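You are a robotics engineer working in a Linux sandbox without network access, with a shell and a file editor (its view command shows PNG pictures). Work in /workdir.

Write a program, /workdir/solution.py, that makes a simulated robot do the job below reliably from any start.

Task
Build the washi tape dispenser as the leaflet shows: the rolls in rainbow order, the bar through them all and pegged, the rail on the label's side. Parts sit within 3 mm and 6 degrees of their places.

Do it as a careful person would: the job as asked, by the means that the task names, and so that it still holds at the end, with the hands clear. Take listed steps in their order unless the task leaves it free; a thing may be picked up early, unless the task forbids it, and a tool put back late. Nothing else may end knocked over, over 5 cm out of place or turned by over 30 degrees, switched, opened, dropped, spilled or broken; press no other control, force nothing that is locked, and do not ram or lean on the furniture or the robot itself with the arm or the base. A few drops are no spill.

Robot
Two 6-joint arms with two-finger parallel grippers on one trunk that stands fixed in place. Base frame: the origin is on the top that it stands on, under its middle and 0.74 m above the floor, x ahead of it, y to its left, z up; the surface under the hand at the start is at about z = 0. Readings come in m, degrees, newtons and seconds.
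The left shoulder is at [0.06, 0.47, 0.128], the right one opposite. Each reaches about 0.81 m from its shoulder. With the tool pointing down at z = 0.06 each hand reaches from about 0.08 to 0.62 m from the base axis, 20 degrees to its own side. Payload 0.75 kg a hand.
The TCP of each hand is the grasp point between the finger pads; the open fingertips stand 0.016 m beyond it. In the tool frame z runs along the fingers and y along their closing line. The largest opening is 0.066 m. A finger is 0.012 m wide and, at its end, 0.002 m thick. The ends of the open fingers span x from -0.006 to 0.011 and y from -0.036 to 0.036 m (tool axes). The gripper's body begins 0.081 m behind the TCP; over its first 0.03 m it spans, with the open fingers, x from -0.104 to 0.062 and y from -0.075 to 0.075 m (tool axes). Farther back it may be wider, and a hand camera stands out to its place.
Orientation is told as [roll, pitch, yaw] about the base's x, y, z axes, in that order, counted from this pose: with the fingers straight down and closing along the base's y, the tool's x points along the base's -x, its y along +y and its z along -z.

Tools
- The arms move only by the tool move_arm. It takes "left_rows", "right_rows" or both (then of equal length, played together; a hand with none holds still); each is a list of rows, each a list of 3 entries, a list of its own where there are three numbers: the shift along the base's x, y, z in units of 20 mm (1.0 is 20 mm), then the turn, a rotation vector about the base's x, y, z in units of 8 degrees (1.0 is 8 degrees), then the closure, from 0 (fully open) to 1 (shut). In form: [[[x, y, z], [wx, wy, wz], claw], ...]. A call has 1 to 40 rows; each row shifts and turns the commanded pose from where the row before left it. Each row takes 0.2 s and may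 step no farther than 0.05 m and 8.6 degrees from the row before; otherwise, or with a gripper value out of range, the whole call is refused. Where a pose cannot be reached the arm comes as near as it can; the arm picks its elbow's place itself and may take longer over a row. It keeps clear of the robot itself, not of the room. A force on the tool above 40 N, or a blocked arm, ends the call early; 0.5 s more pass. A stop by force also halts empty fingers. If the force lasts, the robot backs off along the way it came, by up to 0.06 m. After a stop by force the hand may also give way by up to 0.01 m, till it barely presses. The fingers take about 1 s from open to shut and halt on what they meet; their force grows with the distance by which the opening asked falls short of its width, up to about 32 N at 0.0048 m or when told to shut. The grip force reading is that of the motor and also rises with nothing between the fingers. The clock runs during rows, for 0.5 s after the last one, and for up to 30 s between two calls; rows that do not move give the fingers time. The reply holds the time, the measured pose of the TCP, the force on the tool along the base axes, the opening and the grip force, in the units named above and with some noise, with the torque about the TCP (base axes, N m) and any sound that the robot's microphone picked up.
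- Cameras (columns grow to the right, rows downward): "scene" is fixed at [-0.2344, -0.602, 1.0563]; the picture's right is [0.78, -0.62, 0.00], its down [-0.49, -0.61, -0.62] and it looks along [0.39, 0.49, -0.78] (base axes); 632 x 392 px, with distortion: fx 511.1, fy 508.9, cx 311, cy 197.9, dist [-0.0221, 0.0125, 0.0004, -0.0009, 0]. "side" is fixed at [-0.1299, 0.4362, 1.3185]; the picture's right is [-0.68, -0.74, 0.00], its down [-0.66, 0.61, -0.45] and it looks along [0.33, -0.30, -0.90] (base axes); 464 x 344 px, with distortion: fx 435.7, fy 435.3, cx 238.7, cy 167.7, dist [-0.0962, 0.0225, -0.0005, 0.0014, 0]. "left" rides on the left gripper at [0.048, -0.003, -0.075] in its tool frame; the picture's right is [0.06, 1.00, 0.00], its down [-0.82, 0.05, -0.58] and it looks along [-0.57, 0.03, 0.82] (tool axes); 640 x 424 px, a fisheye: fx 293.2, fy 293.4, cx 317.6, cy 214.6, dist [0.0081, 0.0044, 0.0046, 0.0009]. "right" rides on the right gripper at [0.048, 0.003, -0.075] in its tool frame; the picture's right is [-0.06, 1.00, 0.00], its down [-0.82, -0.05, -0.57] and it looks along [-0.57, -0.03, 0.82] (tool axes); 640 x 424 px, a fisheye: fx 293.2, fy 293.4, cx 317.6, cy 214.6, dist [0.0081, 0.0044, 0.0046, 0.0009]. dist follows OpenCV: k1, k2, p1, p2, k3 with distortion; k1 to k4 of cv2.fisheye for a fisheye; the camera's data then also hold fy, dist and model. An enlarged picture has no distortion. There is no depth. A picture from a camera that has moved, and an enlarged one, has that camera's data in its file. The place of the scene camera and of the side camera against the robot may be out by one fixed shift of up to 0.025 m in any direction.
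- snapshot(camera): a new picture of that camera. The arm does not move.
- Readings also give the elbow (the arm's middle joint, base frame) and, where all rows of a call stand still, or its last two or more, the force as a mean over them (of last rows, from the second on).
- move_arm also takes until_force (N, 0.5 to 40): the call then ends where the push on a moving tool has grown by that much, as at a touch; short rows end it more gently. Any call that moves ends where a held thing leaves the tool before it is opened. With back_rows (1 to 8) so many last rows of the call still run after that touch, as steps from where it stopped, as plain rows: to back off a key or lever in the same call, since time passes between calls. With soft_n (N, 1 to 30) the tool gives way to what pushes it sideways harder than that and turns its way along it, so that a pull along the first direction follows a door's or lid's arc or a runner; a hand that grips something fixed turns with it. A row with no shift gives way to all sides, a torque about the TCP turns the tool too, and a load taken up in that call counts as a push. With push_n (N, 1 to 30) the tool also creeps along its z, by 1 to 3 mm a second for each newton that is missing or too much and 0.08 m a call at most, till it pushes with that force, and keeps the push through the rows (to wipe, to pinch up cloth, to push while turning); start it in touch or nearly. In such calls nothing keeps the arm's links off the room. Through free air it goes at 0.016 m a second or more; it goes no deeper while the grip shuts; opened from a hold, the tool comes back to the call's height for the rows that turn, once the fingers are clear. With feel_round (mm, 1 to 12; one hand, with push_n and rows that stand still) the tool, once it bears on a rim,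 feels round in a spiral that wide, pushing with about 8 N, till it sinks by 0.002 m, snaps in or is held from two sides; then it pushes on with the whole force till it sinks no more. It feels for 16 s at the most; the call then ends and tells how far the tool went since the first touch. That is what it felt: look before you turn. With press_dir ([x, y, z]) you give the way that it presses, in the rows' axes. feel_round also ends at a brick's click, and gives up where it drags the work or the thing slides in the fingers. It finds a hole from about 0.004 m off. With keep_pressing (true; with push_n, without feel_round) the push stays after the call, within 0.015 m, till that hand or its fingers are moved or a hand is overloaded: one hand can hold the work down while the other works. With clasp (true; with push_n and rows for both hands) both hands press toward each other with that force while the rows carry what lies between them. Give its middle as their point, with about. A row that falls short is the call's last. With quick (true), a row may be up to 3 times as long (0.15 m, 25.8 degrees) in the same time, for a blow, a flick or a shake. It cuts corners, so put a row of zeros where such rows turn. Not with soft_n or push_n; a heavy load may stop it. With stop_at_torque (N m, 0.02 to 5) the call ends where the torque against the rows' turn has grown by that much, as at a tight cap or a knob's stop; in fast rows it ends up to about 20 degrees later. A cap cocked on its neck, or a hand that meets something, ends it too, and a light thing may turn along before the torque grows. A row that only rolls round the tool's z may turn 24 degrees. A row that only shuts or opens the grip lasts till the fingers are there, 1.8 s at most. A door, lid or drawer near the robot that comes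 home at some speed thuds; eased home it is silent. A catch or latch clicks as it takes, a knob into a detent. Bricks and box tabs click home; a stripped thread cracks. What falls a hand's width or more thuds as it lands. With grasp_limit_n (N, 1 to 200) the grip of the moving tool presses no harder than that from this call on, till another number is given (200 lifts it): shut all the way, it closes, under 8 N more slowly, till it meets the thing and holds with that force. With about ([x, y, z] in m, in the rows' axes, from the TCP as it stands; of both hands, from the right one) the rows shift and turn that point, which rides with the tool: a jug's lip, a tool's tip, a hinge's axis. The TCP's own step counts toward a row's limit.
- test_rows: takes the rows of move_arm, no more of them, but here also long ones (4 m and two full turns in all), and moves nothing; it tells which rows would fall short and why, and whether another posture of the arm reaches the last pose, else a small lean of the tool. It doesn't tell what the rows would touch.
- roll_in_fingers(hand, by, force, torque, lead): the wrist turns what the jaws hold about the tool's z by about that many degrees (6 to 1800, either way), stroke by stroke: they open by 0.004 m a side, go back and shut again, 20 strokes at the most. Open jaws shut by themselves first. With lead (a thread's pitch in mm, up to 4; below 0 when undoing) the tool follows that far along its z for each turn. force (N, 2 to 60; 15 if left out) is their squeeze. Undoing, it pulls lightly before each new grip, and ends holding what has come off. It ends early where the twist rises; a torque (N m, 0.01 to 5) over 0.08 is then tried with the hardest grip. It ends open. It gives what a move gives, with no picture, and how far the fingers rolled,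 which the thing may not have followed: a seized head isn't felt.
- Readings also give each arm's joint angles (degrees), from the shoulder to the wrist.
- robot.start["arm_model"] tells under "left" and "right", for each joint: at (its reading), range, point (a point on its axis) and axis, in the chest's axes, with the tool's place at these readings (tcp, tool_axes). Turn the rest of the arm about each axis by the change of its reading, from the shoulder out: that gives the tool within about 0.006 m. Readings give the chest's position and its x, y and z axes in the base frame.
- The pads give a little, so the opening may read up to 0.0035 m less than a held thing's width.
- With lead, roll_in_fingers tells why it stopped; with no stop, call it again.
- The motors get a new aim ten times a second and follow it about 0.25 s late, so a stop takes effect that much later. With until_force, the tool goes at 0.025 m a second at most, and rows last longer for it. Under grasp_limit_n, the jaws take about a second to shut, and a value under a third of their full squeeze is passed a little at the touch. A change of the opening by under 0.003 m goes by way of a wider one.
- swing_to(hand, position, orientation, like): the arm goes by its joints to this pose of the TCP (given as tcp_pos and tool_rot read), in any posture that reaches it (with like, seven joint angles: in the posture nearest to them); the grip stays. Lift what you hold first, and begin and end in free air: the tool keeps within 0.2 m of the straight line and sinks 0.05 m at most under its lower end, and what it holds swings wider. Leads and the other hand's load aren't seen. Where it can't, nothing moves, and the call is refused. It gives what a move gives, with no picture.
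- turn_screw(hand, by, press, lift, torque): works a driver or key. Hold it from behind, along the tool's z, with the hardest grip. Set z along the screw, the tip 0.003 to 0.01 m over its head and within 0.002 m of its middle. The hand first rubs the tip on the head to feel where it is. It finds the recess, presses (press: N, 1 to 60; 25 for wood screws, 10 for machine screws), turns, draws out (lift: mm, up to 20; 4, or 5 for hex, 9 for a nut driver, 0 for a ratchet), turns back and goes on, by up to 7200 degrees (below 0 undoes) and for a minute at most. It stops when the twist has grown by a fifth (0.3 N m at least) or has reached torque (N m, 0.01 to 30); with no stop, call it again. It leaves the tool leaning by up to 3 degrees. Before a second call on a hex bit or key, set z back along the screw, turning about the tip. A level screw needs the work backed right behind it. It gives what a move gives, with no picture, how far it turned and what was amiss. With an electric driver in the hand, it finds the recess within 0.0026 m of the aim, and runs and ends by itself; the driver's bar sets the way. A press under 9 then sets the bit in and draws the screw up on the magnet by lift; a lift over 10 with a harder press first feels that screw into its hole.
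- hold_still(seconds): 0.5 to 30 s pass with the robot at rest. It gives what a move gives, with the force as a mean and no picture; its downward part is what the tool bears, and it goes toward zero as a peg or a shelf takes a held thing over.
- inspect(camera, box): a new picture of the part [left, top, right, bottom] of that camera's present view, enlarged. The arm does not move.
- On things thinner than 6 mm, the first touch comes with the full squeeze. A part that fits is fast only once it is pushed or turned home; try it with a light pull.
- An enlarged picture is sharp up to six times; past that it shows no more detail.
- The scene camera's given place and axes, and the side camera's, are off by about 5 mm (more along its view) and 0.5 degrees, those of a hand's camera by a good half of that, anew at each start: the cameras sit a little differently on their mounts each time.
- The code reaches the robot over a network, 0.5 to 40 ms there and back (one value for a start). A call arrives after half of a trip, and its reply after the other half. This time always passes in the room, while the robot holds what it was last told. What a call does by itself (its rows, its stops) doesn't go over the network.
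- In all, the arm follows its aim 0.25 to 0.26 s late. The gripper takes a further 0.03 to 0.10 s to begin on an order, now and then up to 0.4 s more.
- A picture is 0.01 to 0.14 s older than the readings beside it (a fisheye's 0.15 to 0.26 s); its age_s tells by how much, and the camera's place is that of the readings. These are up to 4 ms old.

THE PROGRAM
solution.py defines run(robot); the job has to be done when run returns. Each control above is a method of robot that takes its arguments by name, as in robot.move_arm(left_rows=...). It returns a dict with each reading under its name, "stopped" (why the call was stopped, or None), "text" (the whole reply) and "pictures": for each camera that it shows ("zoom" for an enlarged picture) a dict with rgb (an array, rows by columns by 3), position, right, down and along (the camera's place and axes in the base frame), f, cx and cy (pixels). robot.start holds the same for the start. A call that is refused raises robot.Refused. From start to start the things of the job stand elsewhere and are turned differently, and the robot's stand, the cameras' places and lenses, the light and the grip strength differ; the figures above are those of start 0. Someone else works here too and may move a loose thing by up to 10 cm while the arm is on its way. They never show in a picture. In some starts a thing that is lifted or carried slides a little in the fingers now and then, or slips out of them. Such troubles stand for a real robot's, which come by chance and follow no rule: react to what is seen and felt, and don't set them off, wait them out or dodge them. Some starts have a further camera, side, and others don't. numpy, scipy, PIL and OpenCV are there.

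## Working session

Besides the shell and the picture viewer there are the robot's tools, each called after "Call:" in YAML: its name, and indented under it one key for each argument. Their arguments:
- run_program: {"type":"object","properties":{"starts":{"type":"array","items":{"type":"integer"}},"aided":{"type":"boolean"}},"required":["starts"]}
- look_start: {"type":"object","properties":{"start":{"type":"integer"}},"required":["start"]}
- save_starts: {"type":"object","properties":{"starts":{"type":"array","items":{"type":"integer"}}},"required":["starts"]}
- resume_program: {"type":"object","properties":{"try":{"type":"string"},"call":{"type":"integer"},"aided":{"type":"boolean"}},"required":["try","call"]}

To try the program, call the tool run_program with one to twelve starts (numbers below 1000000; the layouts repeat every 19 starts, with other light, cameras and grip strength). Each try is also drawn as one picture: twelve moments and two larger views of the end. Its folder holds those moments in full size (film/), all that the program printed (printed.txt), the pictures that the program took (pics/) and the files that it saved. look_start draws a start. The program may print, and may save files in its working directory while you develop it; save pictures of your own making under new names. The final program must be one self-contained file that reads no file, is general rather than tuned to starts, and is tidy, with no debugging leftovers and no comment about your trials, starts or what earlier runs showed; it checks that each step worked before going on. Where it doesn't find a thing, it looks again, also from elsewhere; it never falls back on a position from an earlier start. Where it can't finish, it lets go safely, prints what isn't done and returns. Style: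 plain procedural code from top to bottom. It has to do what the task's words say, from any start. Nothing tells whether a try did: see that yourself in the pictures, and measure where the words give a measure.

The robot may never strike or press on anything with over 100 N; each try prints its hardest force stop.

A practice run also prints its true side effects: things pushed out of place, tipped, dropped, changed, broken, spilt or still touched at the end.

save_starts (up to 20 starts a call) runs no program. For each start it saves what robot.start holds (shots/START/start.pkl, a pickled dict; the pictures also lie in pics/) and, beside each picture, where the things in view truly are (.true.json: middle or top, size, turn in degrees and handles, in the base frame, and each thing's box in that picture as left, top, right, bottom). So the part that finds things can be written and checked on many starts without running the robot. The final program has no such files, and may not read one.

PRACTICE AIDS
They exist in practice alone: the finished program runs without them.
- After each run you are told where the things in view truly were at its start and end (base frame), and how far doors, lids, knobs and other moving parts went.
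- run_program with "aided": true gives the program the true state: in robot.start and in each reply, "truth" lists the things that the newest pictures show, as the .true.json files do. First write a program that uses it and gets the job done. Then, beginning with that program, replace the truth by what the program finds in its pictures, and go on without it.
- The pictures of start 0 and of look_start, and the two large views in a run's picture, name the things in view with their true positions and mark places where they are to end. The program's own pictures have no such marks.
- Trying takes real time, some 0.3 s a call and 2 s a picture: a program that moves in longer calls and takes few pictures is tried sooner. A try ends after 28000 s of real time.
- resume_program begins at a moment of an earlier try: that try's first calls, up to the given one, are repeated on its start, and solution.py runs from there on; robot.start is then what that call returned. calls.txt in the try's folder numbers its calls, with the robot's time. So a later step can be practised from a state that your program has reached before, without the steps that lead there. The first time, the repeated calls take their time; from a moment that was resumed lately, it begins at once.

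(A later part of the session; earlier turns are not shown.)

View /workdir/runs/047_start345/film.png

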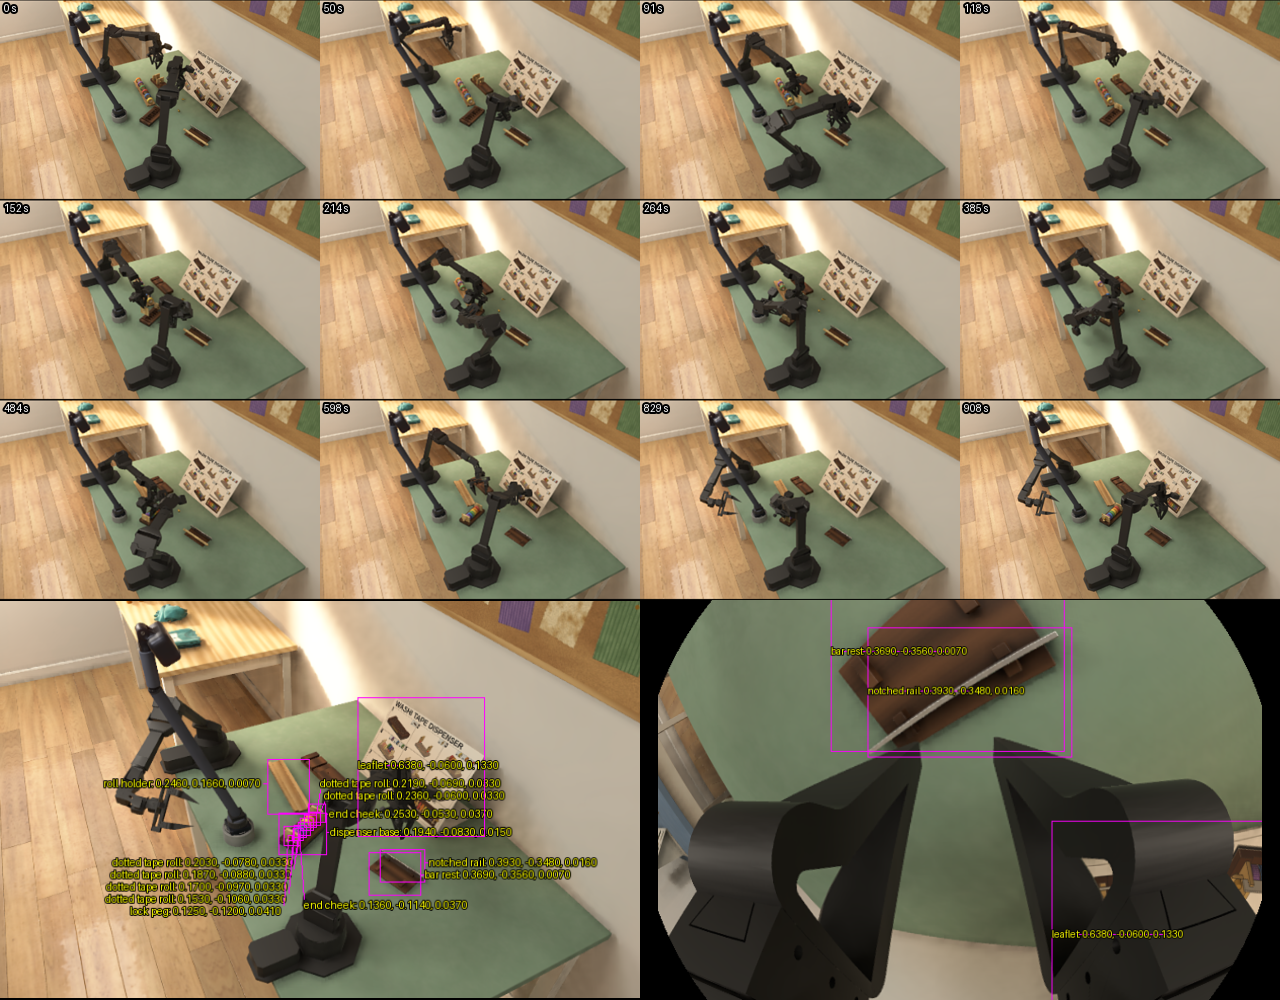

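View /workdir/runs/047_start347/film.png

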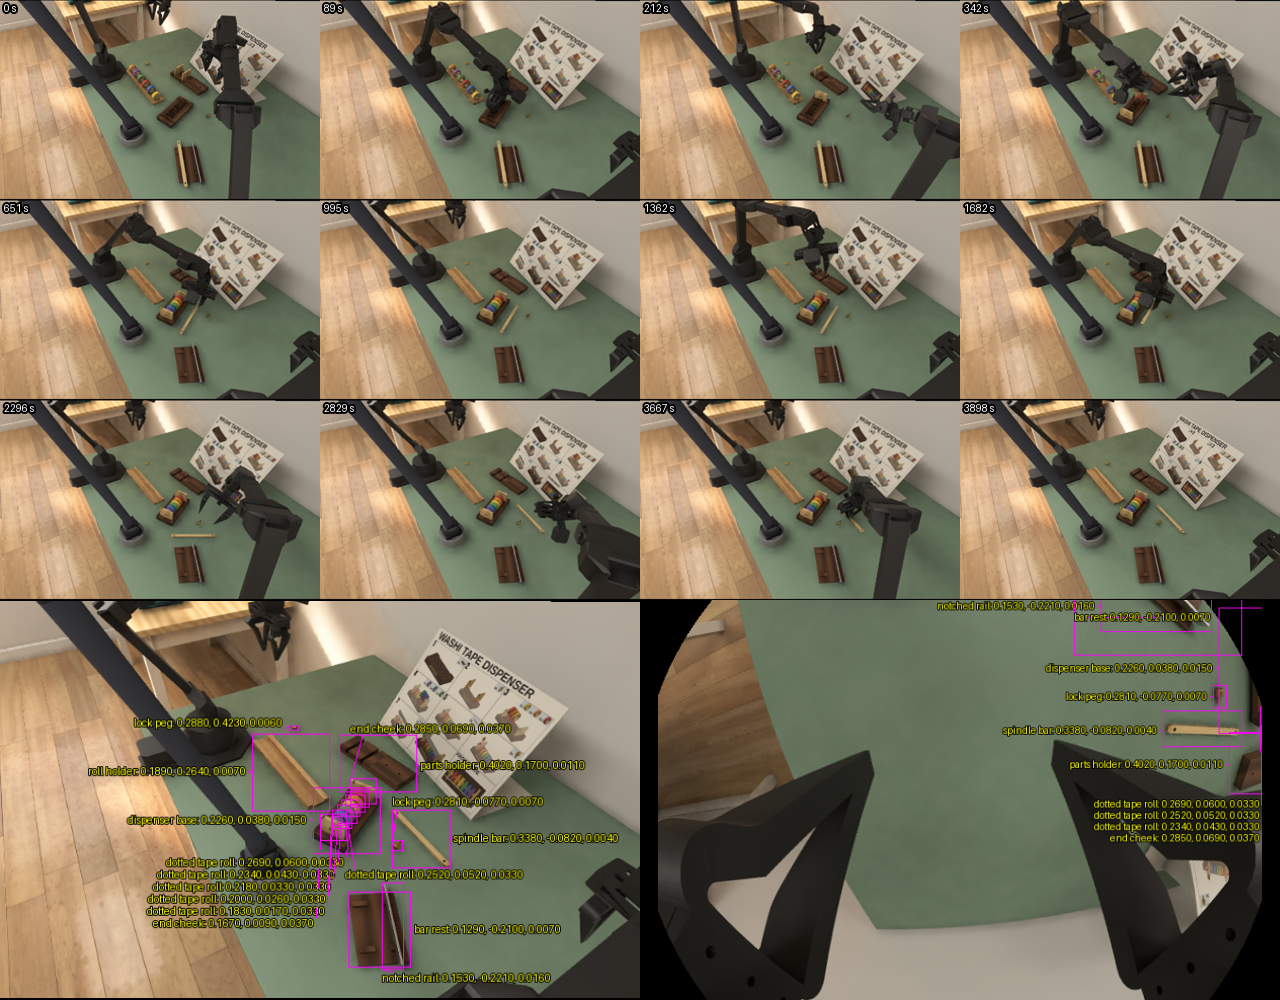

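```bash
cd /workdir && cat src/h_plan.py
```

```text
# ---------------------------------------------------------------- planning ways, views and grips

STANDOFF, LIFT = 70.0, 65.0


def obstacles(job, *but):
    things = [thing for thing in found_things(job) if not any(thing is each for each in but)]
    return [(thing.shape, world(thing)) for thing in things] + [*job.fixtures.values(), (WALL, shift())]


def body_of(arm, q):
    """The hand, the forearm and the load of an arm at these joint readings."""
    T = forward(arm, q + arm.offset)[0] @ arm.tool.T
    forearm = T @ shift(z=-HAND) @ turn(Z, -q[5] / DEG) @ turn(Y, -q[4] / DEG)
    return hand_at(T, arm.width) + [(FOREARM_TUBE, forearm)] + ([(arm.held.shape, T @ arm.held.T)] if arm.held else [])


def room_for(bodies, others):
    return clearance(bodies, others, min(FAR, lowest(bodies)))


def surroundings(job, arm):
    """All that an arm with its load has to keep clear of."""
    other = other_arm(job, arm)
    return obstacles(job, arm.held, other.held) + body_of(other, other.q)


def detours(arm, start, end):
    """Lists of postures to go by, the shorter ones first."""
    up, home = np.array([0, -12, -4, 0, 0, 0]) * DEG, home_joints(arm)
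    yield []
    for k in (1, 2):
        yield [(start + end) / 2 + k * up]
        yield [start + k * up, end + k * up]
    yield [start + up, home, end + up]
    for offsets in np.random.default_rng(0).normal(size=(60, 2, 6)) * [10, 12, 12, 15, 15, 25] * DEG:
        yield list(np.linspace(start, end, 7)[[1, 5]] + 1.5 * up + offsets)


def route(job, arm, end, margin=22):
    """A path of joint readings to a posture that keeps a margin from all things, but for its ends; or None."""
    others = surroundings(job, arm)
    ends = [(q, room_for(body_of(arm, q), others) - 2) for q in (arm.q, end)]

    def is_free(q):
        least = min(margin, *(room + 2.3 * margin * np.abs(q - at).max() for at, room in ends))
        return room_for(body_of(arm, q), others) > least

    for detour in detours(arm, arm.q, end):
        corners = [arm.q, *(np.clip(q, JOINT_LOW, JOINT_HIGH) for q in detour), end]
        legs = list(zip(corners, corners[1:]))
        if all(is_free(q) for a, b in legs for q in joint_line(arm, a, b, 20)):
            return [q for a, b in legs for q in joint_line(arm, a, b) + [b]][:-1]
    return None


def edge_away(job, arm):
    """Shifts a hand that is hemmed in to where it has more room."""
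    others, path = surroundings(job, arm), [arm.q]
    for _ in range(6):
        T = forward(arm, path[-1] + arm.offset)[0] @ arm.tool.T
        near = joints_to(arm, np.array([shift(*10 * way) @ T for way in (0 * Z, Z, X, -X, Y, -Y)]))
        path.append(max(near, key=lambda q: min(room_for(body_of(arm, q), others), 3 * joint_room(q))))
    follow(job, (arm, path))


def travel(job, arm, end):
    path = route(job, arm, end) or route(job, arm, end, 8)
    if path is None:
        edge_away(job, arm)
        raise Setback(f'the {arm.side} arm has no free way')
    follow(job, (arm, path))


def posture_costs(q):
    room = joint_room(q)
    return np.where(room > 1, np.maximum(18 - room, 0) ** 2 / 70, np.inf)


def cheapest(costs, count):
    """The indices of the lowest finite costs."""
    order = np.argsort(costs, axis=None, kind='stable')[:count]
    return [np.unravel_index(k, costs.shape) for k in order if np.isfinite(costs.flat[k])]


VIEWPOINTS = np.array([turn(Z, bearing) @ turn(Y, 90 + slope) @ shift(z=-distance) @ turn(Z, roll) @ turn(X, -22)
                       for distance in (150, 190, 240, 300, 380, 470) for bearing in range(0, 360, 20)
                       for slope in (25, 38, 52, 68) for roll in range(0, 360, 45)])


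def viewpoint(job, arms, points, sides, distance, tried=(), busy=(), screens=()):
    """One of the arms and a posture from which its camera sees the points well: from about that distance, from
    one of the wished sides but none that an eye has tried, clear of the busy bodies and past the screens,
    which stand for the other hand where it is going to be. None if there is none."""
    cameras, offsets, rated = shift(*points.mean(0)) @ VIEWPOINTS, VIEWPOINTS[:, :3, 3], []
    wish = (np.abs(np.linalg.norm(offsets, axis=1) - distance) / 110
            - 4 * (unit(offsets) @ unit(np.array(sides)).T).max(1)
            + sum(3 * (unit(offsets) @ unit(eye - points.mean(0)) > 0.85) for eye in tried))
    for arm in arms:
        other = other_arm(job, arm)
        others = surroundings(job, arm) + [*busy]
        hiding = obstacles(job, other.held) + (screens or body_of(other, other.q))
        q = joints_to(arm, cameras @ inverse(arm.camera.T))
        costs = wish + posture_costs(q) + 0.2 * np.abs(q - arm.q).max(1)
        clear = (k for k in cheapest(costs, 1200) if room_for(body_of(arm, q[k]), others) > 28)
        for k in itertools.islice(clear, 60):
            back = inverse(cameras[k])
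            blockers = [(shape, back @ T, 4 if shape is PALM else -0.5) for shape, T in hiding]
            seen = unblocked(apply(back, points), blockers) & (apply(back, points) @ (0, 1, 0.85) > 0)
            rated.append(Record(cost=costs[k] - 8 * seen.mean(), arm=arm, q=q[k]))
    rated.sort(key=lambda each: each.cost)
    return next((each for each in rated[:3] + rated[3::4] if route(job, each.arm, each.q)), None)


def crowding(tool, grip, way, others, floor):
    """The cost of how near a hand comes to other things at a grip, on its way there and with its load."""
    fingers = fingers_at(tool, opening_for(grip)) + fingers_at(tool, grip.width)
    if lowest(fingers) < floor - 0.5 or lowest([(PALM, tool)]) < 10:
        return np.inf
    carried = [shift(*way * k) @ tool for k in np.linspace(0, 1, int(np.linalg.norm(way) / 45) + 2)[1:]]
    near = clearance(fingers + [finger for T in carried for finger in fingers_at(T, grip.width)], others, 8)
    if near < -0.7:
        return np.inf
    far = clearance([(PALM, T) for T in [tool, tool @ shift(z=-STANDOFF), *carried]], others, 24)
    grazing = max(1.2 - near, floor + 0.7 - lowest(fingers), 0)
    return (8 - near) ** 2 / 16 + (24 - far) ** 2 / 60 + 6 * grazing if far > 7 else np.inf


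def shoulder_cost(job, tool):
    """The cost of how near the open hand comes to the zones round the shoulders that the robot keeps it out of."""
    room = clearance(hand_at(tool, OPENING), [(SHOULDER_ZONE, shift(*arm.shoulder[:2])) for arm in job.arms], 22)
    return (22 - room) ** 2 / 40 if room > 0 else np.inf


def hold_costs(job, thing, grips, poses, way):
    """For each arm, pose of a thing and grip, the cost of holding it there and carrying it along a way."""
    tools = np.array(poses)[:, None] @ np.array([grip.T for grip in grips])
    lean, costs = np.arccos(np.clip(-tools[..., 2, 2], -1, 1)) / DEG, []
    for arm in job.arms:
        q = joints_to(arm, np.array([tools, shift(*way) @ tools, tools @ shift(z=-STANDOFF)]))
        fit = (lean < 70) & (np.abs(tools[..., 2, 1]) < 0.6) & (np.abs(q - q[0]).max((0, -1)) < 60 * DEG)
        costs.append(np.where(fit, posture_costs(q).max(0), np.inf))
    costs = np.array(costs) + (lean / 40) ** 2 + 5 * np.abs(tools[..., 2, 1]) + [grip.cost for grip in grips]
    others, floor, known = obstacles(job, thing), min(lowest([(thing.shape, poses[0])]), 0), {}
    for k, n in np.argwhere(np.isfinite(costs).any(0)):
        key = (tools[k, n].round(2) + 0.0).tobytes()
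        if key not in known:
            known[key] = crowding(tools[k, n], grips[n], way, others, floor) + shoulder_cost(job, tools[k, n])
        costs[:, k, n] += known[key]
    return costs


def placing_costs(job, step, grips):
    """For each way in, arm, way round of the part and grip, the cost of putting a part in its place."""
    part, costs = step.part, []
    for way in step.ways:
        start, end = (shift(*along_base(step, way * out)) @ seat_of(step) for out in (step.start, max(step.end, 0)))
        blocked = np.inf if clearance([(part.shape, start)], obstacles(job, part)) < 2 else 0
        costs.append(hold_costs(job, part, grips, end @ np.array(part.same), (start - end)[:3, 3]) + blocked)
    stretch = np.array([np.linalg.norm((seat_of(step)[:3, 3] - arm.shoulder)[:2]) - step.reach for arm in job.arms])
    return np.array(costs) + (np.maximum(stretch, 0) / 35)[:, None, None] ** 2


def handover_costs(given, taken):
    """A guess at how well each of some grips can hand a part over to each of others."""
    def apart(depth, first=0, second=0):
        return cdist(*([apply(grip.T, (3, s * grip.width / 2, depth)) for grip in grips]
                       for grips, s in ((given, first), (taken, second))))

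    angle = np.arccos(np.clip(np.inner(*([grip.T[:3, 2] for grip in grips] for grips in (given, taken))), -1, 1)) / DEG
    pads = np.min([apart(10, *sides) for sides in itertools.product(BOTH, BOTH)], 0)
    knuckles, palms = apart(-40), apart(-100)
    costs = 4 + (np.maximum(angle - 110, 0) / 25) ** 2 + (np.maximum(185 - palms, 0) / 25) ** 2
    return np.where((pads > 13) & (knuckles > 60) & (palms > 130), costs + np.maximum(25 - pads, 0) / 4, np.inf)


MEETINGS = np.array([shift(x, y, z) @ turn(Y, back) @ turn(X, over) @ turn(Z, skew)
                     for x in (190, 260, 330) for y in (-70, 0, 70) for z in (120, 170, 230)
                     for back in (-25, 0, 25, 50, 75) for over in (-20, 0, 20) for skew in (-20, 0, 20)])


def meeting(job, part, giver, given, taken, room):
    """The giver's joint readings at which the other hand can take a part from it. None if there are none."""
    if clearance(hand_at(given.T, opening_for(given)) + fingers_at(given.T, given.width),
                 hand_at(taken.T, opening_for(taken)) + fingers_at(taken.T, taken.width), 5) < room:
        return None
    if clearance([(PALM, given.T)], [(PALM, taken.T)]) < 15:
        return None
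    left, right = (taken.T, given.T) if giver.number else (given.T, taken.T)
    y = unit(apply(left, -HAND * Z) - apply(right, -HAND * Z))
    z = unit(np.cross(y, np.cross(y, left[:3, 2] + right[:3, 2] + 0.01 * left[:3, 0])))
    poses = MEETINGS @ inverse(pose(np.c_[np.cross(y, z), y, z], (given.T[:3, 3] + taken.T[:3, 3]) / 2))
    q = np.array([joints_to(arm, poses @ grip.T @ shift(z=-back))
                  for arm, grip in ((giver, given), (other_arm(job, giver), taken)) for back in (0, STANDOFF)])
    others = obstacles(job, part)
    for k in cheapest(2 * posture_costs(q).max(0) + MEETINGS[:, 2, 3] / 100 + 0.3 * np.abs(q[..., 3]).max(0), 80):
        hands = [body for grip in (given, taken) for back in (0, STANDOFF)
                 for body in hand_at(poses[k] @ grip.T @ shift(z=-back), OPENING)]
        if room_for(hands + [(part.shape, poses[k])], others) > 28:
            return q[0][k]
    return None


def grip_values(job, step):
    """For none, one and two handovers to come, each arm and each grip: the cost of getting the part placed."""
    values, pairs = [placing_costs(job, step, step.part.grips).min((0, 2))], handover_costs(*[step.part.grips] * 2)
    for _ in range(2):
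        values.append((pairs + values[-1][::-1, None]).min(2) + [grip.cost for grip in step.part.grips])
    return np.array(values)


def next_handover(job, part, giver, given, values, room=2.5):
    """The best grip for the other hand, given the values still open, and the giver's posture for it, or None."""
    taker = other_arm(job, giver)
    for left, n in cheapest(handover_costs([given], part.grips) + values[:, taker.number], 40):
        q = meeting(job, part, giver, given, part.grips[n], room)
        if q is not None and (left == 0 or next_handover(job, part, taker, part.grips[n], values[:left])):
            return part.grips[n], q
    return None


def levelled(part, grip):
    """A grip on a part that lies askew, turned about its lower pad so that it closes more nearly level."""
    slope = np.arcsin(np.clip((world(part) @ grip.T)[2, 1], -0.45, 0.45)) / DEG
    pivot = PADS @ shift(y=-np.sign(slope) * grip.width / 2)
    return Record(T=grip.T @ pivot @ turn(X, slope) @ inverse(pivot), width=grip.width, cost=grip.cost)


def first_grip(job, part, values, way):
    """The arm and the grip to pick a part up with: one that leads to its place, or else any.
    Grips like those that were tried in vain come last."""
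    for grips in (part.grips, [levelled(part, grip) for grip in part.grips]):
        picks = hold_costs(job, part, grips, [world(part)], way)[:, 0]
        for tool in part.tried:
            picks += [4 * np.less(gap(tool, world(part) @ grip.T), (15, 25)).all() for grip in grips]
        leading = ((a, n) for left, a, n in cheapest(values + picks, 60)
                   if left == 0 or next_handover(job, part, job.arms[a], grips[n], values[:left]))
        for a, n in itertools.chain(leading, cheapest(picks, 1)):
            return job.arms[a], grips[n]
    miss_thing(job, part)
    raise Setback(f'no hand can get at the {part.name}')


def resting_place(job, arm):
    """A pose for what a hand holds on a free spot of the table, between the arms if that can be.
    If the grip allows none in which it lies firm, one in which it just touches will do."""
    part, others = arm.held, obstacles(job, arm.held)
    spots = np.array(list(itertools.product(range(100, 560, 40), range(-560, 561, 40))))
    spots = [spot for spot in spots[np.argsort(np.linalg.norm(spots - (260, 0), axis=1))]
             if clearance([(PEG, shift(*spot))], others) >= FAR]
    firm = [rest @ same for rest, _, _ in part.rests[:2] for same in part.same + part.twins]
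    for attitudes, spot in itertools.product((firm, [turn(Y, 180) @ pose(part.T[:3, :3])]), spots[:60]):
        poses = np.array([shift(*spot, 1.5 - lowest([(part.shape, T)])) @ turn(Z, yaw) @ T
                          for T in attitudes for yaw in range(0, 360, 30)])
        for k, _ in cheapest(hold_costs(job, part, [present_grip(arm)], poses, Z * LIFT)[arm.number], 12):
            if clearance([(part.shape, poses[k])], others) >= FAR:
                return poses[k]
    raise Setback(f'there is no room to lay the {part.name} down')
```

```bash
cd /workdir && cat src/j_skill.py src/k_job.py
```

```text
# ---------------------------------------------------------------- taking, handing over and fitting parts

GROPES = [(0, 0), (0, 0), (0, -1), (0, 1), (1, 0), (-1, 0), (0, -2), (0, 0)]


def sight(job, arm, thing, neighbours=False):
    """Corrects the pose of a thing before the fingers by a new view; says whether it showed."""
    views = views_of(job, [arm], apply(world(arm.tool), 40 * Z), 90 if neighbours else 70)
    shown = any(map(is_good, tracks(job, views, thing)))
    for each in found_things(job) if shown and neighbours else []:
        if each is not thing and clearance([(each.shape, world(each))], [(thing.shape, world(thing))], 45) < 45:
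            tracks(job, views, each)
    return shown


def in_fingers(job, arm, thing, grip):
    """Enters a thing as held; the fingers have pressed it square to their closing line."""
    off = step_of(inverse(world(arm.tool) @ PADS) @ world(thing) @ grip.T @ PADS) * [1, 0, 1, 0, 1, 0]
    pads = world(arm.tool) @ PADS
    put_frame(job, thing, arm.tool, pads @ nudge(off) @ inverse(grip.T @ PADS))
    loosen(job, thing, grip_doubt(arm, thing, (1.5, 0.4, 1.5), (2.5, 3, 1.5)))
    arm.held, arm.grip = thing, grip


def holds(arm):
    return abs(arm.width + 1 - arm.grip.width) < min(4.5, 0.6 * arm.grip.width)


def take_hold(job, arm, thing, grip):
    """Closes a hand on a thing that lies somewhere or that the other hand offers."""
    def goal(back=0.0):
        return world(thing) @ grip.T @ shift(z=-back)

    points = apply(inverse(grip.T @ PADS), thing.shape.points)
    near, offered = 14 - points[np.abs(points[:, 0]) < 15, 2].min(), other_arm(job, arm).held
    arm.claw = 0.0
    travel(job, arm, joints_to(arm, goal(STANDOFF)))
    for back in (near, 1.5):
        if not sight(job, arm, thing, neighbours=back == near and not offered):
            if offered:
                thing.known = check_hold(job, other_arm(job, arm), arm)
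                raise Setback(f'the {arm.side} hand does not see the {thing.name} as it was offered')
            lose(job, thing)
        if not offered and clearance(fingers_at(goal(), opening_for(grip)), obstacles(job, thing)) < -1.8:
            raise Setback(f'there is no room for that grip on the {thing.name}')
        arm.way_out, arm.claw = goal(STANDOFF), 1 - opening_for(grip) / OPENING
        if back < near:
            settle(job, arm, goal(near), goal(near)[:3, 3], 3, 2.5)
        slide(job, arm, goal(back))
    settle(job, arm, goal(), apply(goal(), PADS[:3, 3]), 0.8 if grip.width < 14 else 1.2, 1.5)
    arm.grip = grip
    set_fingers(job, arm, 0)
    if not holds(arm):
        thing.known, thing.astray = False, thing.is_part
        raise Setback(f'the {arm.side} hand missed the {thing.name}')
    in_fingers(job, arm, thing, grip)


def back_out(job, arm):
    goal, arm.way_out = arm.way_out, None
    if goal is not None:
        slide(job, arm, goal)


def let_go(job, arm):
    """Opens a hand just enough and draws it back."""
    arm.held, arm.way_out = None, world(arm.tool) @ shift(z=-STANDOFF)
    set_fingers(job, arm, opening_for(arm.grip))
    back_out(job, arm)


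def check_hold(job, arm, viewer):
    """Sees by the viewer's camera how a part lies in a hand, for it may have slid or swung; the hand's own camera
    tells a swing only of a long part. Says whether it showed."""
    part, views = arm.held, views_of(job, [viewer], apply(world(viewer.tool), 40 * Z), 70)
    if not holds(arm):
        raise Setback(f'the {part.name} is not in the {arm.side} hand')
    before, fits = saved_belief(job), tracks(job, views, part)
    most, best = sum(fit.support * is_good(fit) for fit in fits), saved_belief(job)
    for swing in range(-84, 85, 14) if fits and most < 0.72 and (part.shape.radius > 35 or viewer is not arm) else []:
        restore_belief(job, before)
        part.T = PADS @ turn(Y, swing) @ inverse(PADS) @ part.T
        for fit in tracks(job, views, part):
            if is_good(fit) and fit.support > max(most, 0.78) and fit.length > part.shape.radius:
                most, best = fit.support, saved_belief(job)
    restore_belief(job, best)
    return most > 0.68


def pick_up(job, step):
    """Lifts a part from where it lies; one that is already threaded is only taken hold of,
    and one that may stick in the bar is held too lightly to take that along."""
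    part, threaded = step.part, is_threaded(step)
    level_spin(job, part)
    if threaded:
        arm, grip = first_grip(job, part, np.zeros((1, 1, 1)), (seat_of(step) - world(part))[:3, 3])
    else:
        arm, grip = first_grip(job, part, grip_values(job, step), Z * LIFT)
    go_home(job, other_arm(job, arm))
    part.tried.append(world(part) @ grip.T)
    take_hold(job, arm, part, grip)
    part.tried.clear()
    if step.squeeze and np.linalg.norm(off_seat(step)[:3]) < 20:
        set_fingers(job, arm, 0, step.squeeze)
    arm.way_out = None if threaded else shift(z=LIFT) @ world(arm.tool)
    back_out(job, arm)


def present_grip(arm):
    return Record(T=inverse(arm.held.T), width=arm.grip.width, cost=0)


def put_down(job, arm):
    part, T = arm.held, resting_place(job, arm)
    go_home(job, other_arm(job, arm))
    travel(job, arm, joints_to(arm, shift(z=LIFT) @ T @ inverse(part.T)))
    slide(job, arm, T @ inverse(part.T), free=False)
    miss_thing(job, part)
    let_go(job, arm)


def hand_over(job, step, giver):
    """Passes a part to the other hand; if that would lead nowhere, lays it down to be taken anew.
    A part that is wrested from the giver is kept. A side from which it did not show is avoided from then on."""
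    part, taker = step.part, other_arm(job, giver)
    offer = (job, part, giver, present_grip(giver), grip_values(job, step)[:2])
    plan = next_handover(*offer) or next_handover(*offer, room=1)
    if plan is None:
        put_down(job, giver)
        return
    taken, posture = plan
    go_home(job, taker)
    travel(job, giver, posture)
    check_hold(job, giver, giver)
    try:
        take_hold(job, taker, part, taken)
    except Setback:
        if taker.claw == 1 and holds(taker) and not holds(giver):
            in_fingers(job, taker, part, taken)
            giver.held = None
        for grip in [] if part.known else part.grips:
            grip.cost += 1.5 * (gap(grip.T, taken.T)[1] < 20)
        raise
    let_go(job, giver)


def seat_of(step):
    """A part's seat in the room. Where it goes into loose parts, the seat follows their marks."""
    T = world(step.base) @ step.part.seat
    marks = [apply(world(thing), point) for thing, point in step.marks]
    if marks:
        T = pose(rotation(np.cross(T[:3, 0], unit(marks[-1] - marks[0]))) @ T[:3, :3], np.mean(marks, 0))
    return T


def along_base(step, vector):
    return world(step.base)[:3, :3] @ vector


def tipped(degrees):
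    """A cheek's pose when it is tipped onto one lower corner, and that drawn in from the end of its slot."""
    corner = shift(0, -30 * np.sign(degrees), -29)
    return shift(y=degrees / 3) @ corner @ turn(X, degrees) @ inverse(corner)


def tool_for(step, out, aside=0 * X):
    """The tool pose that has the held part so many mm short of its seat, with its leading end set aside.
    A part that goes in level is carried a little high; far through its first opening, it is swung about that."""
    depth, pivot = step.gates[0] - out, mouth_of(step, step.gates[0])
    place = along_base(step, step.way * out + 1.3 * Z * (1 - step.way[2]))
    T = shift(*place) @ seat_of(step) @ tipped(step.cant * (depth < 5)) @ inverse(step.part.T)
    if depth < 40:
        return shift(*along_base(step, aside)) @ T
    return pose(rotation(along_base(step, np.cross(aside, step.way)) / depth), pivot) @ shift(*-pivot) @ T


def is_in_place(step, leeway=2.6):
    off = off_seat(step)
    along = abs(step.part.seat[:3, :3] @ off[:3] @ step.way)
    mm, degrees = np.linalg.norm(off[:3]), np.linalg.norm(off[3:]) / DEG
    return along < leeway and np.less((mm, degrees), step.within).all() and short_of(step) < 3.2


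def mouth_of(step, out):
    """Where the part's leading end is when the part is so far short of its seat."""
    return seat_of(step)[:3, 3] + along_base(step, step.way * (out - step.nose))


def nearest_same(step):
    """Of the turns that leave a part alike, the one that brings its axes nearest to its seat's."""
    T = inverse(seat_of(step)) @ world(step.part)
    return max(step.part.same, key=lambda same: np.trace(T @ same))


def off_seat(step):
    """The step from a part's seat to where it is; a round part's spin doesn't count."""
    off = step_of(inverse(seat_of(step)) @ world(step.part) @ nearest_same(step))
    return off * (1, 1, 1, 1, 1, not step.part.is_round)


def short_of(step):
    """How far a part has still to go along its way in, at the corner that lags most."""
    off = off_seat(step)
    return ((off[:3] + np.cross(off[3:], step.part.shape.points)) @ step.part.seat[:3, :3].T @ step.way).max()


def is_threaded(step):
    """Whether the bar is so far in that it would lie there by itself, or another part is strung on it."""
    off = step.part.seat[:3, :3] @ off_seat(step)[:3]
    if step.part.shape is BAR:
        return np.linalg.norm(off[1:]) < 12 and abs(off[0]) < step.gates[0] - step.nose
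    return step.strung and step.bar.parent is step.base and np.linalg.norm(off) < 40


def gauge_depth(job, step):
    """Sees from both ends how far the bar is in; its long edges alone would fit at any depth."""
    bar, views = step.part, []
    for s in BOTH:
        points = apply(seat_of(step), block(np.arange(75, 130, 10) * s, (-6, 6), [8]))
        views += go_and_see(job, points, [along_base(step, (0.2 * s, 0.5 * t, 1)) for t in BOTH], 160, 90)
    follow_base(job, views, step.base)
    before, most, best = saved_belief(job), 10, None
    for x in range(-72, 73, 6):
        put_frame(job, bar, step.base, seat_of(step) @ shift(x))
        loosen(job, bar, spread(np.array([2.5, 1, 1]), np.array([1, 1.5, 0.7])))
        evidence = sum(fit.evidence for fit in tracks(job, views, bar))
        if evidence > most:
            most, best = evidence, saved_belief(job)
        restore_belief(job, before)
    if best is None:
        lose(job, bar)
    restore_belief(job, best)
    bar.known = True


def watch(job, step, arms):
    """Corrects the poses of a part and of what it goes into by new views.
    For each arm, says whether it saw the part as believed: True, False, or None if it can't tell."""
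    views = views_of(job, arms, mouth_of(step, step.gates[0] + 12), 80 + 15 * len(step.marks[1:]))
    follow_base(job, views, step.base)
    if arms[0].held:
        loosen(job, step.part, grip_doubt(arms[0], step.part, 0, (0, 2, 0)))
    return [next((bool(is_good(fit)) for fit in tracks(job, [view], step.part)), None) for view in views]


def post_watcher(job, step, arms):
    """Brings the idle hand to a new place from which its camera sees the part go in, and adds it to the arms."""
    tools = [tool_for(step, out) for out in np.linspace(0, step.start, 5)] + [tool_for(step, 0) @ shift(z=-STANDOFF)]
    points = apply(tool_for(step, step.gates[0] + 5) @ step.part.T, step.part.shape.points)
    points = points[np.linalg.norm(points - mouth_of(step, step.gates[0]), axis=1) < step.focus]
    marks = [apply(world(thing), at) + circle(5, 4, 12) for thing, at in step.marks]
    points = np.vstack([points[::len(points) // 24 + 1], *marks])
    busy = [body for T in tools for body in body_of(arms[0], joints_to(arms[0], T))[:4]]
    screens = [body for out in (5, -9) for body in hand_at(tool_for(step, step.gates[-1] + out), arms[0].width)]
    sides = [along_base(step, side) for side in step.sides]
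    point = viewpoint(job, free_arms(job), points, sides, 150, step.eyes[-2:], busy, screens)
    if point is not None:
        travel(job, point.arm, point.q)
        step.eyes.append(world(point.arm.camera)[:3, 3])
        arms[1:] = [point.arm]


def keep_in_sight(job, step, arms, choosy=True):
    """Watches the held part. Looks from elsewhere if no hand sees it or, when choosy, if the idle hand doesn't."""
    seen = watch(job, step, arms)
    if not any(seen) or choosy and not seen[-1]:
        post_watcher(job, step, arms)
        firm, seen = check_hold(job, arms[0], arms[0]), watch(job, step, arms)
        if not (firm and seen[0] or seen[-1]):
            step.part.known = False
            raise Setback(f'the {step.part.name} does not show in the hand')


def line_up(job, step, arms, gate, aside):
    """Holds the part still and in line before an opening, at each of its hovers in turn."""
    for hover in step.hovers:
        for first in (True, False):
            keep_in_sight(job, step, arms, choosy=first and hover == step.hovers[0])
            mouth = mouth_of(step, max(gate + hover, step.gates[0]))
            if not settle(job, arms[0], tool_for(step, gate + hover, aside), mouth, step.mm, step.degrees):
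                break


def across(step, a, b):
    """A vector across the way in, in the base's axes."""
    return np.roll((0, a, b), np.argmax(np.abs(step.way)))


def choose_cant(job, step, arm):
    """Tips a part to the side on which the arm has more room."""
    rooms = {}
    for cant in (step.cant, -step.cant):
        step.cant = cant
        q = joints_to(arm, tool_for(step, step.gates[0]))
        rooms[cant] = min(room_for(body_of(arm, q)[:4], obstacles(job, step.part)), joint_room(q))
    step.cant = max(rooms, key=rooms.get)


def hook_in(job, step, arm, aside):
    """Feels for the slot with the low corner of a tipped part, draws that to the slot's end and rights the part."""
    end = -np.sign(step.cant) * Y
    feel = [(2.5 + t / 6, 1.8 * np.sin(t) * X) for t in np.linspace(0, 4 * np.pi, 17)]
    path = [(-2, 0), (1, 0), *feel, (4.8, 2.5 * end), (4.8, 5 * end), (4.8, 5 * end), (5.5, 2.2 * end), (8, 2 * end)]
    tools = [tool_for(step, step.gates[0] - depth, aside + over) for depth, over in path]
    follow(job, (arm, [joints_to(arm, T) for T in tools]), free=False)


def swayed(step, out, aside, shares):
    """As tool_for, with the part shifted two ways and twisted by these shares of its sway."""
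    a, b, twist = np.multiply(step.sway, shares)
    return tool_for(step, out, aside + across(step, a, b)) @ step.part.T @ turn(Z, twist) @ inverse(step.part.T)


def wiggle(job, step, arm, out, aside):
    """Keeps pushing and circles about the line, so that a part that hangs on a rim slips in.
    The circles are set against the way in which the push has bent the arm aside."""
    bent = (world(step.part) - tool_for(step, out, aside) @ step.part.T)[:3, 3] @ world(step.base)[:3, :3]
    aside = aside - np.clip(0.8 * bent, -3, 3) * across(step, 1, 1)
    tools = [swayed(step, out, aside, np.sin(t) * np.array([np.cos(12 * t), np.sin(12 * t), np.sin(7 * t)]))
             for t in np.linspace(0, np.pi, 37)]
    follow(job, (arm, [joints_to(arm, T) for T in tools]), free=False)


def tap(job, step, arm, out, aside):
    """Lifts a part a little and sets it down in ever other places till it drops in: for an opening that would
< truncated lines 328-349 >
...or again in (False, True):
        if step.feel and (again or short_of(step) > out + 5):
            step.feel(job, step, arms[0], out, aside)
        seen = watch(job, step, arms)
        if (any(seen) or False not in seen) and short_of(step) < min(out + 5.3, gate - 2.6):
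            return True
    return False


def has_room(job, step, arm):
    """Whether the hand, as it holds the part now, has room to take it all the way."""
    T, others = tool_for(step, max(step.end, 0)), obstacles(job, step.part)
    return clearance([(PALM, T)], others) > 4 and clearance(fingers_at(T, arm.width), others) > -1.5


def pass_gate(job, step, arms, gate):
    """Guides the part's leading end through an opening, and home after the last one. Where it meets the rim,
    tries again, a little aside and watched from elsewhere."""
    arm = arms[0]
    pushes = [out for out in [gate - step.probe] if out > step.end] + [step.end] * (gate == step.gates[-1])
    for attempt, grope in enumerate(GROPES):
        if attempt and not has_room(job, step, arm):
            raise Setback(f'the {step.part.name} has shifted too far in the fingers')
        aside = step.grope * across(step, *grope)
        slide(job, arm, tool_for(step, gate + step.hovers[0], aside), 6, free=not attempt)
        if attempt in (1, 7) and not is_threaded(step):
            post_watcher(job, step, arms)
        line_up(job, step, arms, gate, aside)
        if step.cant:
            hook_in(job, step, arm, aside)
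        if all(gives_way(job, step, arms, gate, out, aside) for out in pushes):
            return
        if is_threaded(step) and short_of(step) < gate - 12:
            return
    raise Setback(f'the {step.part.name} does not go in')


def set_out(job, step, arms):
    """Carries a part to where its way in begins."""
    arm = arms[0]
    choose_cant(job, step, arm)
    above = joints_to(arm, np.array([shift(z=z) @ tool_for(step, step.start) for z in (25, 12, 0)]))
    travel(job, arm, above[np.argmin(np.minimum(posture_costs(above) + (0, 5, 10), (99, 98, 97)))])
    post_watcher(job, step, arms)
    keep_in_sight(job, step, arms, choosy=False)
    slide(job, arm, tool_for(step, step.start))
    arm.way_out = tool_for(step, step.start)
    settle(job, arm, arm.way_out, mouth_of(step, step.start), step.mm + 1, step.degrees + 1)
    if step.squeeze:
        set_fingers(job, arm, 0, step.squeeze)


def leave(job, step, arm, T):
    """Lets go of a part on the base, where it is to come to rest at the pose T."""
    put_frame(job, step.part, step.base, T)
    loosen(job, step.part, spread(1.5, np.degrees(1.2 / step.part.shape.radius)))
    step.part.known = step.checked = False
    let_go(job, arm)


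def fit_in(job, step, arm):
    """Carries a part to its place, guides it in and lets go. A threaded part is never drawn back."""
    arms = [arm]
    go_home(job, other_arm(job, arm))
    try:
        (post_watcher if is_threaded(step) else set_out)(job, step, arms)
        for gate in step.gates:
            if short_of(step) > gate - 6:
                pass_gate(job, step, arms, gate)
        if is_threaded(step):
            settle(job, arm, tool_for(step, 0), world(arm.tool)[:3, 3], (0.7, 0.7, 2), 2)
    except Setback:
        if is_threaded(step):
            leave(job, step, arm, world(step.part))
        raise
    leave(job, step, arm, shift(*along_base(step, step.way * short_of(step) * is_threaded(step))) @ seat_of(step))
    step.part.known = any(watch(job, step, arms)) and is_in_place(step)


def carry_on(job, step, arm):
    """Takes a held part one move nearer to its place: in, to the other hand or back onto the table."""
    part = step.part
    if is_threaded(step):
        turn_over(job, part, nearest_same(step))
        return fit_in(job, step, arm)
    if not check_hold(job, arm, arm) and not part.known:
        return put_down(job, arm)
    options = cheapest(placing_costs(job, step, [present_grip(arm)])[:, arm.number], 1)
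    if not options:
        return hand_over(job, step, arm)
    step.way = step.ways[options[0][0]]
    turn_over(job, part, inverse(part.same[options[0][1]]))
    return fit_in(job, step, arm)


def size_up(job, step):
    """Finds a step's part if need be and sees how it lies."""
    if not step.part.found:
        search(job, step.part)
    if step.part.shape is BAR and is_threaded(step):
        gauge_depth(job, step)
    get_to_know(job, step.part)
    turn_over(job, step.part, nearest_same(step))


def mount(job, step):
    """Does one step of the leaflet, from whatever state its part is in."""
    part = step.part
    for attempt in range(0 if part.seated else 8):
        get_to_know(job, step.base)
        if len(free_arms(job)) == 2:
            size_up(job, step)
            if is_in_place(step, 2.6 if step.way[2] else 1.1 + 0.25 * attempt):
                put_frame(job, part, step.base, seat_of(step))
                loosen(job, part, part.play)
                part.seated = True
                break
            pick_up(job, step)
        carry_on(job, step, next(arm for arm in job.arms if arm.held))
    if not part.seated:
        raise Setback(f'no hand gets the {part.name} in')


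def recover(job):
    """After a setback: sees what the hands still hold and takes them out of the way."""
    for arm in job.arms:
        if arm.held and not holds(arm):
            miss_thing(job, arm.held)
            arm.held = None
        if arm.claw == 1:
            set_fingers(job, arm, 0 if arm.held else max(arm.width + 8, opening_for(arm.grip)))
        back_out(job, arm)
    for arm in sorted(job.arms, key=lambda arm: bool(arm.held)):
        go_home(job, arm)
        reset_aim(job, arm)


# ---------------------------------------------------------------- the job

def steps_of(job):
    """The leaflet's steps. A part comes along one of its ways; start, gates and end are mm short of its seat:
    where it sets out, where its nose meets an opening and where it is let go. What lies within focus mm of the
    opening is watched from one of the sides. The part is lined up within mm and degrees at its hovers before
    an opening, and pushed in by probe mm at first.
    It feels for an opening tipped by cant degrees, by grope mm aside and by feel, within sway (mm, mm, degrees).
    It may be held with a squeeze (N) so light that it gives way in the fingers rather than lever the bar up.
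    An arm that has to reach farther than reach mm for it is shaky. It is in place when seen within so many
    mm and degrees of its seat, and there it has play (mm and degrees, about its own axes)."""
    flanks, ends = [0.7 * Z + s * Y for s in BOTH], (('first', -1), ('second', 1))
    usual = dict(base=job.things['base'], bar=job.things['bar'], ways=[Z], way=Z, sides=flanks, hovers=[5], probe=9,
                 focus=45, cant=0, feel=wiggle, squeeze=None, reach=750, within=(2.8, 5.5), strung=False, checked=False)

    def step(name, seat, play, mm, degrees, marks=(), **fields):
        job.things[name].seat, job.things[name].play = seat, spread(*map(np.array, play))
        return Record(part=job.things[name], mm=np.array(mm), degrees=np.array(degrees), eyes=[],
                      marks=[(job.things[thing], point) for thing, point in marks], **usual | fields)

    cheeks = [step(end + ' cheek', shift(CHEEK_X * s, 0, 36.6), play=((0.7, 0.5, 0.25), (0.5, 1.2, 0.6)),
                   mm=(0.35, 0.6, 1.5), degrees=(1.5, 1.5, 0.7), nose=29, start=45, gates=[15], end=-3,
                   grope=0.6, sway=(3, 3, 1.2), cant=6, strung=True) for end, s in ends]
    rolls = [step(colour + ' roll', shift(POCKET_PITCH * (k - 2.5), 0, 33) @ turn(Y, 90), play=((0.35, 1.3, 0.6), 1.5),
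                  mm=(0.5, 0.5, 3), degrees=1.2, nose=21, start=60, gates=[17], end=0,
                  grope=0.8, sway=(3, 2, 0), strung=True, sides=[side + s * X for side in flanks for s in BOTH])
             for k, colour in enumerate(RAINBOW)]
    bar = step('bar', shift(z=37), play=((1.5, 0.6, 0.3), (0.7, 0.2, 0.4)),
               mm=0.6, degrees=0.45, nose=91, start=180, gates=[161, 100, 29], end=0,
               grope=2.5, sway=(3, 3, 0), ways=[X, -X], way=X, sides=[0.2 * Z + s * Y for s in BOTH])
    pegs = [step(end + ' peg', shift(HOLE_X * s, 0, 40.9), play=((3, 0.8, 0.4), 1.5),
                 mm=(0.5, 0.5, 1), degrees=3, nose=14, start=45, gates=[14], end=6, squeeze=1, focus=14,
                 grope=1.2, feel=None, hovers=[5, 0.5], probe=5, sides=[*flanks, 0.7 * Z + s * X],
                 reach=620, within=(7, 12), marks=[('bar', (HOLE_X * s, 0, 3.9))]) for end, s in ends]
    rail = step('rail', shift(0, -22.6, 62.7), play=((0.8, 0.6, 0.3), (2, 0.2, 0.4)),
                mm=(0.4, 0.4, 1.5), degrees=(1, 1, 0.3), nose=10, start=35, gates=[11], end=-3,
                grope=0.6, feel=tap, sway=(2.4, 2.2, 0.8), sides=[1.5 * Z + s * X for s in BOTH],
                marks=[(end + ' cheek', (0, -22.6, 26.1)) for end, _ in ends])
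    return [*cheeks, *rolls, bar, *pegs, rail]


def suits(job, steps, T):
    """Whether every step could be done at ease with the base at the pose T."""
    stages, base = [], job.things['base']
    for step in steps:
        stages.append((step, saved_belief(job)))
        put_frame(job, step.part, base, seat_of(step))
        step.part.found = True
    easy = True
    for step, stage in stages[::-1]:
        restore_belief(job, stage)
        base.T = T
        easy = easy and placing_costs(job, step, step.part.grips).min() < 5
    restore_belief(job, stages[0][1])
    return easy


def base_shift(job, steps):
    """The least slide of the base to where it suits: the arm, the grip and the poses on the way, or None."""
    base = job.things['base']
    others = obstacles(job, base)
    room = min(12, clearance([(BASE, base.T)], others) - 1)
    slides = np.array(list(itertools.product(range(-120, 121, 20), range(-120, 121, 20), range(-78, 79, 13))))
    for x, y, yaw in slides[np.argsort(np.linalg.norm(slides / (45, 45, 28), axis=1))[1:700]]:
        poses = [shift(k * x, k * y) @ base.T @ turn(Z, k * yaw) for k in np.linspace(0, 1, 6)]
        if all(clearance([(BASE, T)], others) > room for T in poses) and all(suits(job, steps, T) for T in poses[-2:]):
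            for a, n in cheapest(hold_costs(job, base, base.grips, poses, Z).max(1), 1):
                return job.arms[a], base.grips[n], poses
    return None


def make_room(job, steps):
    """Slides the base a little if it stands where the hands could not do every step."""
    base = job.things['base']
    for _ in range(3):
        get_to_know(job, base)
        plan = None if suits(job, steps, base.T) else base_shift(job, steps)
        if plan is None:
            return
        arm, grip, poses = plan
        go_home(job, other_arm(job, arm))
        take_hold(job, arm, base, grip)
        tools, arm.held = [T @ inverse(poses[0]) @ world(arm.tool) for T in poses[1:]], None
        put_frame(job, base, None, poses[-1])
        loosen(job, base, level_doubt(base, (7, 7, 0.1), (0.1, 0.1, 6)))
        follow(job, (arm, [joints_to(arm, T) for T in tools]), free=False)
        follow(job, (arm, [arm.q]), free=False)
        let_go(job, arm)
        base.found = sight(job, arm, base)


def rides_high(job, step, views):
    """Whether a part is seen above its seat once the belief leaves its height and pitch free."""
    before, step.part.seated = saved_belief(job), False
    loosen(job, step.part, spread(1 + 4 * Z, 3 * Y))
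    for view, thing in itertools.product(views, [step.base, *(thing for thing, _ in step.marks), step.part]):
        tracks(job, [view], thing)
    high = short_of(step) > 2.5
    if not high:
        restore_belief(job, before)
    return high


def look_over(job, steps):
    """Unless that has been done, sees from both sides whether the parts of these steps are in their seats.
    Those that rest on other parts may ride high, and so may a cheek that the bar has levered up."""
    if all(step.checked for step in steps):
        return
    base, views = job.things['base'], []
    get_to_know(job, base)
    for s in BOTH:
        points = apply(world(base), block((-85, 0, 85), (-25, 0, 25), [75]))
        views += go_and_see(job, points, [Z + 0.7 * s * world(base)[:3, 1]], 200, 120, views)
    follow_base(job, views, base)
    for step in steps:
        fits = tracks(job, views, step.part)
        high = (step.marks or step.part.shape is CHEEK) and rides_high(job, step, views)
        step.checked = not (high or fits and not is_sure(step.part, fits))
        if not step.checked:
            step.part.seated = step.part.known = False


def drag_bar(job, step, arm, grip, mm):
    """Slides the bar along its length by a peg, which is raised a little so that it doesn't press on the bar."""
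    go_home(job, other_arm(job, arm))
    step.part.seated = step.checked = False
    take_hold(job, arm, step.part, grip)
    raised = shift(z=3.5) @ world(arm.tool)
    goal = shift(*along_base(step, X * (mm + 0.6 * np.sign(mm)))) @ raised
    try:
        slide(job, arm, raised, free=False)
        settle(job, arm, goal, goal[:3, 3], (0.5, 1, 1.5), 2)
    finally:
        step.bar.T = step.bar.seat
        leave(job, step, arm, seat_of(step))


def centre_bar(job, steps):
    """Once all else is in order, slides a bar that has crept back to the middle by the handier of its pegs."""
    pegs = [step for step in steps if step.part.shape is PEG]
    crept = sum((step.part.T - step.part.seat)[0, 3] / 2 for step in pegs)
    if all(step.checked for step in steps) and abs(crept) > 1.5:
        costs = [hold_costs(job, step.part, step.part.grips, [world(step.part)], Z * 3.5) for step in pegs]
        for k, a, _, n in cheapest(np.array(costs), 1):
            drag_bar(job, pegs[k], job.arms[a], pegs[k].part.grips[n], -crept)


def clear_hands(job):
    for arm in job.arms:
        if arm.held:
            put_down(job, arm)
    recover(job)


def persist(job, work, *details):
    """Tries a piece of work several times over; says whether it got done."""
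    for attempt in range(9):
        try:
            if attempt:
                recover(job)
            if attempt < 8:
                work(job, *details)
                return True
        except (Setback, job.robot.Refused) as setback:
            print(setback)
    return False


def run(robot):
    job = make_job(robot)
    steps = steps_of(job)
    works = [(get_bearings,), (make_room, steps)]
    for stage in (steps[:8], steps[:10], steps[:11], steps):
        works += 5 * [(centre_bar, stage), *((mount, step) for step in stage), (look_over, stage)]
    for work in works:
        if not persist(job, *work):
            break
    persist(job, clear_hands)
    undone = [step.part.name for step in steps if not step.part.seated]
    print('Not in place: ' + ', '.join(undone) if undone else 'The dispenser is built.')
```

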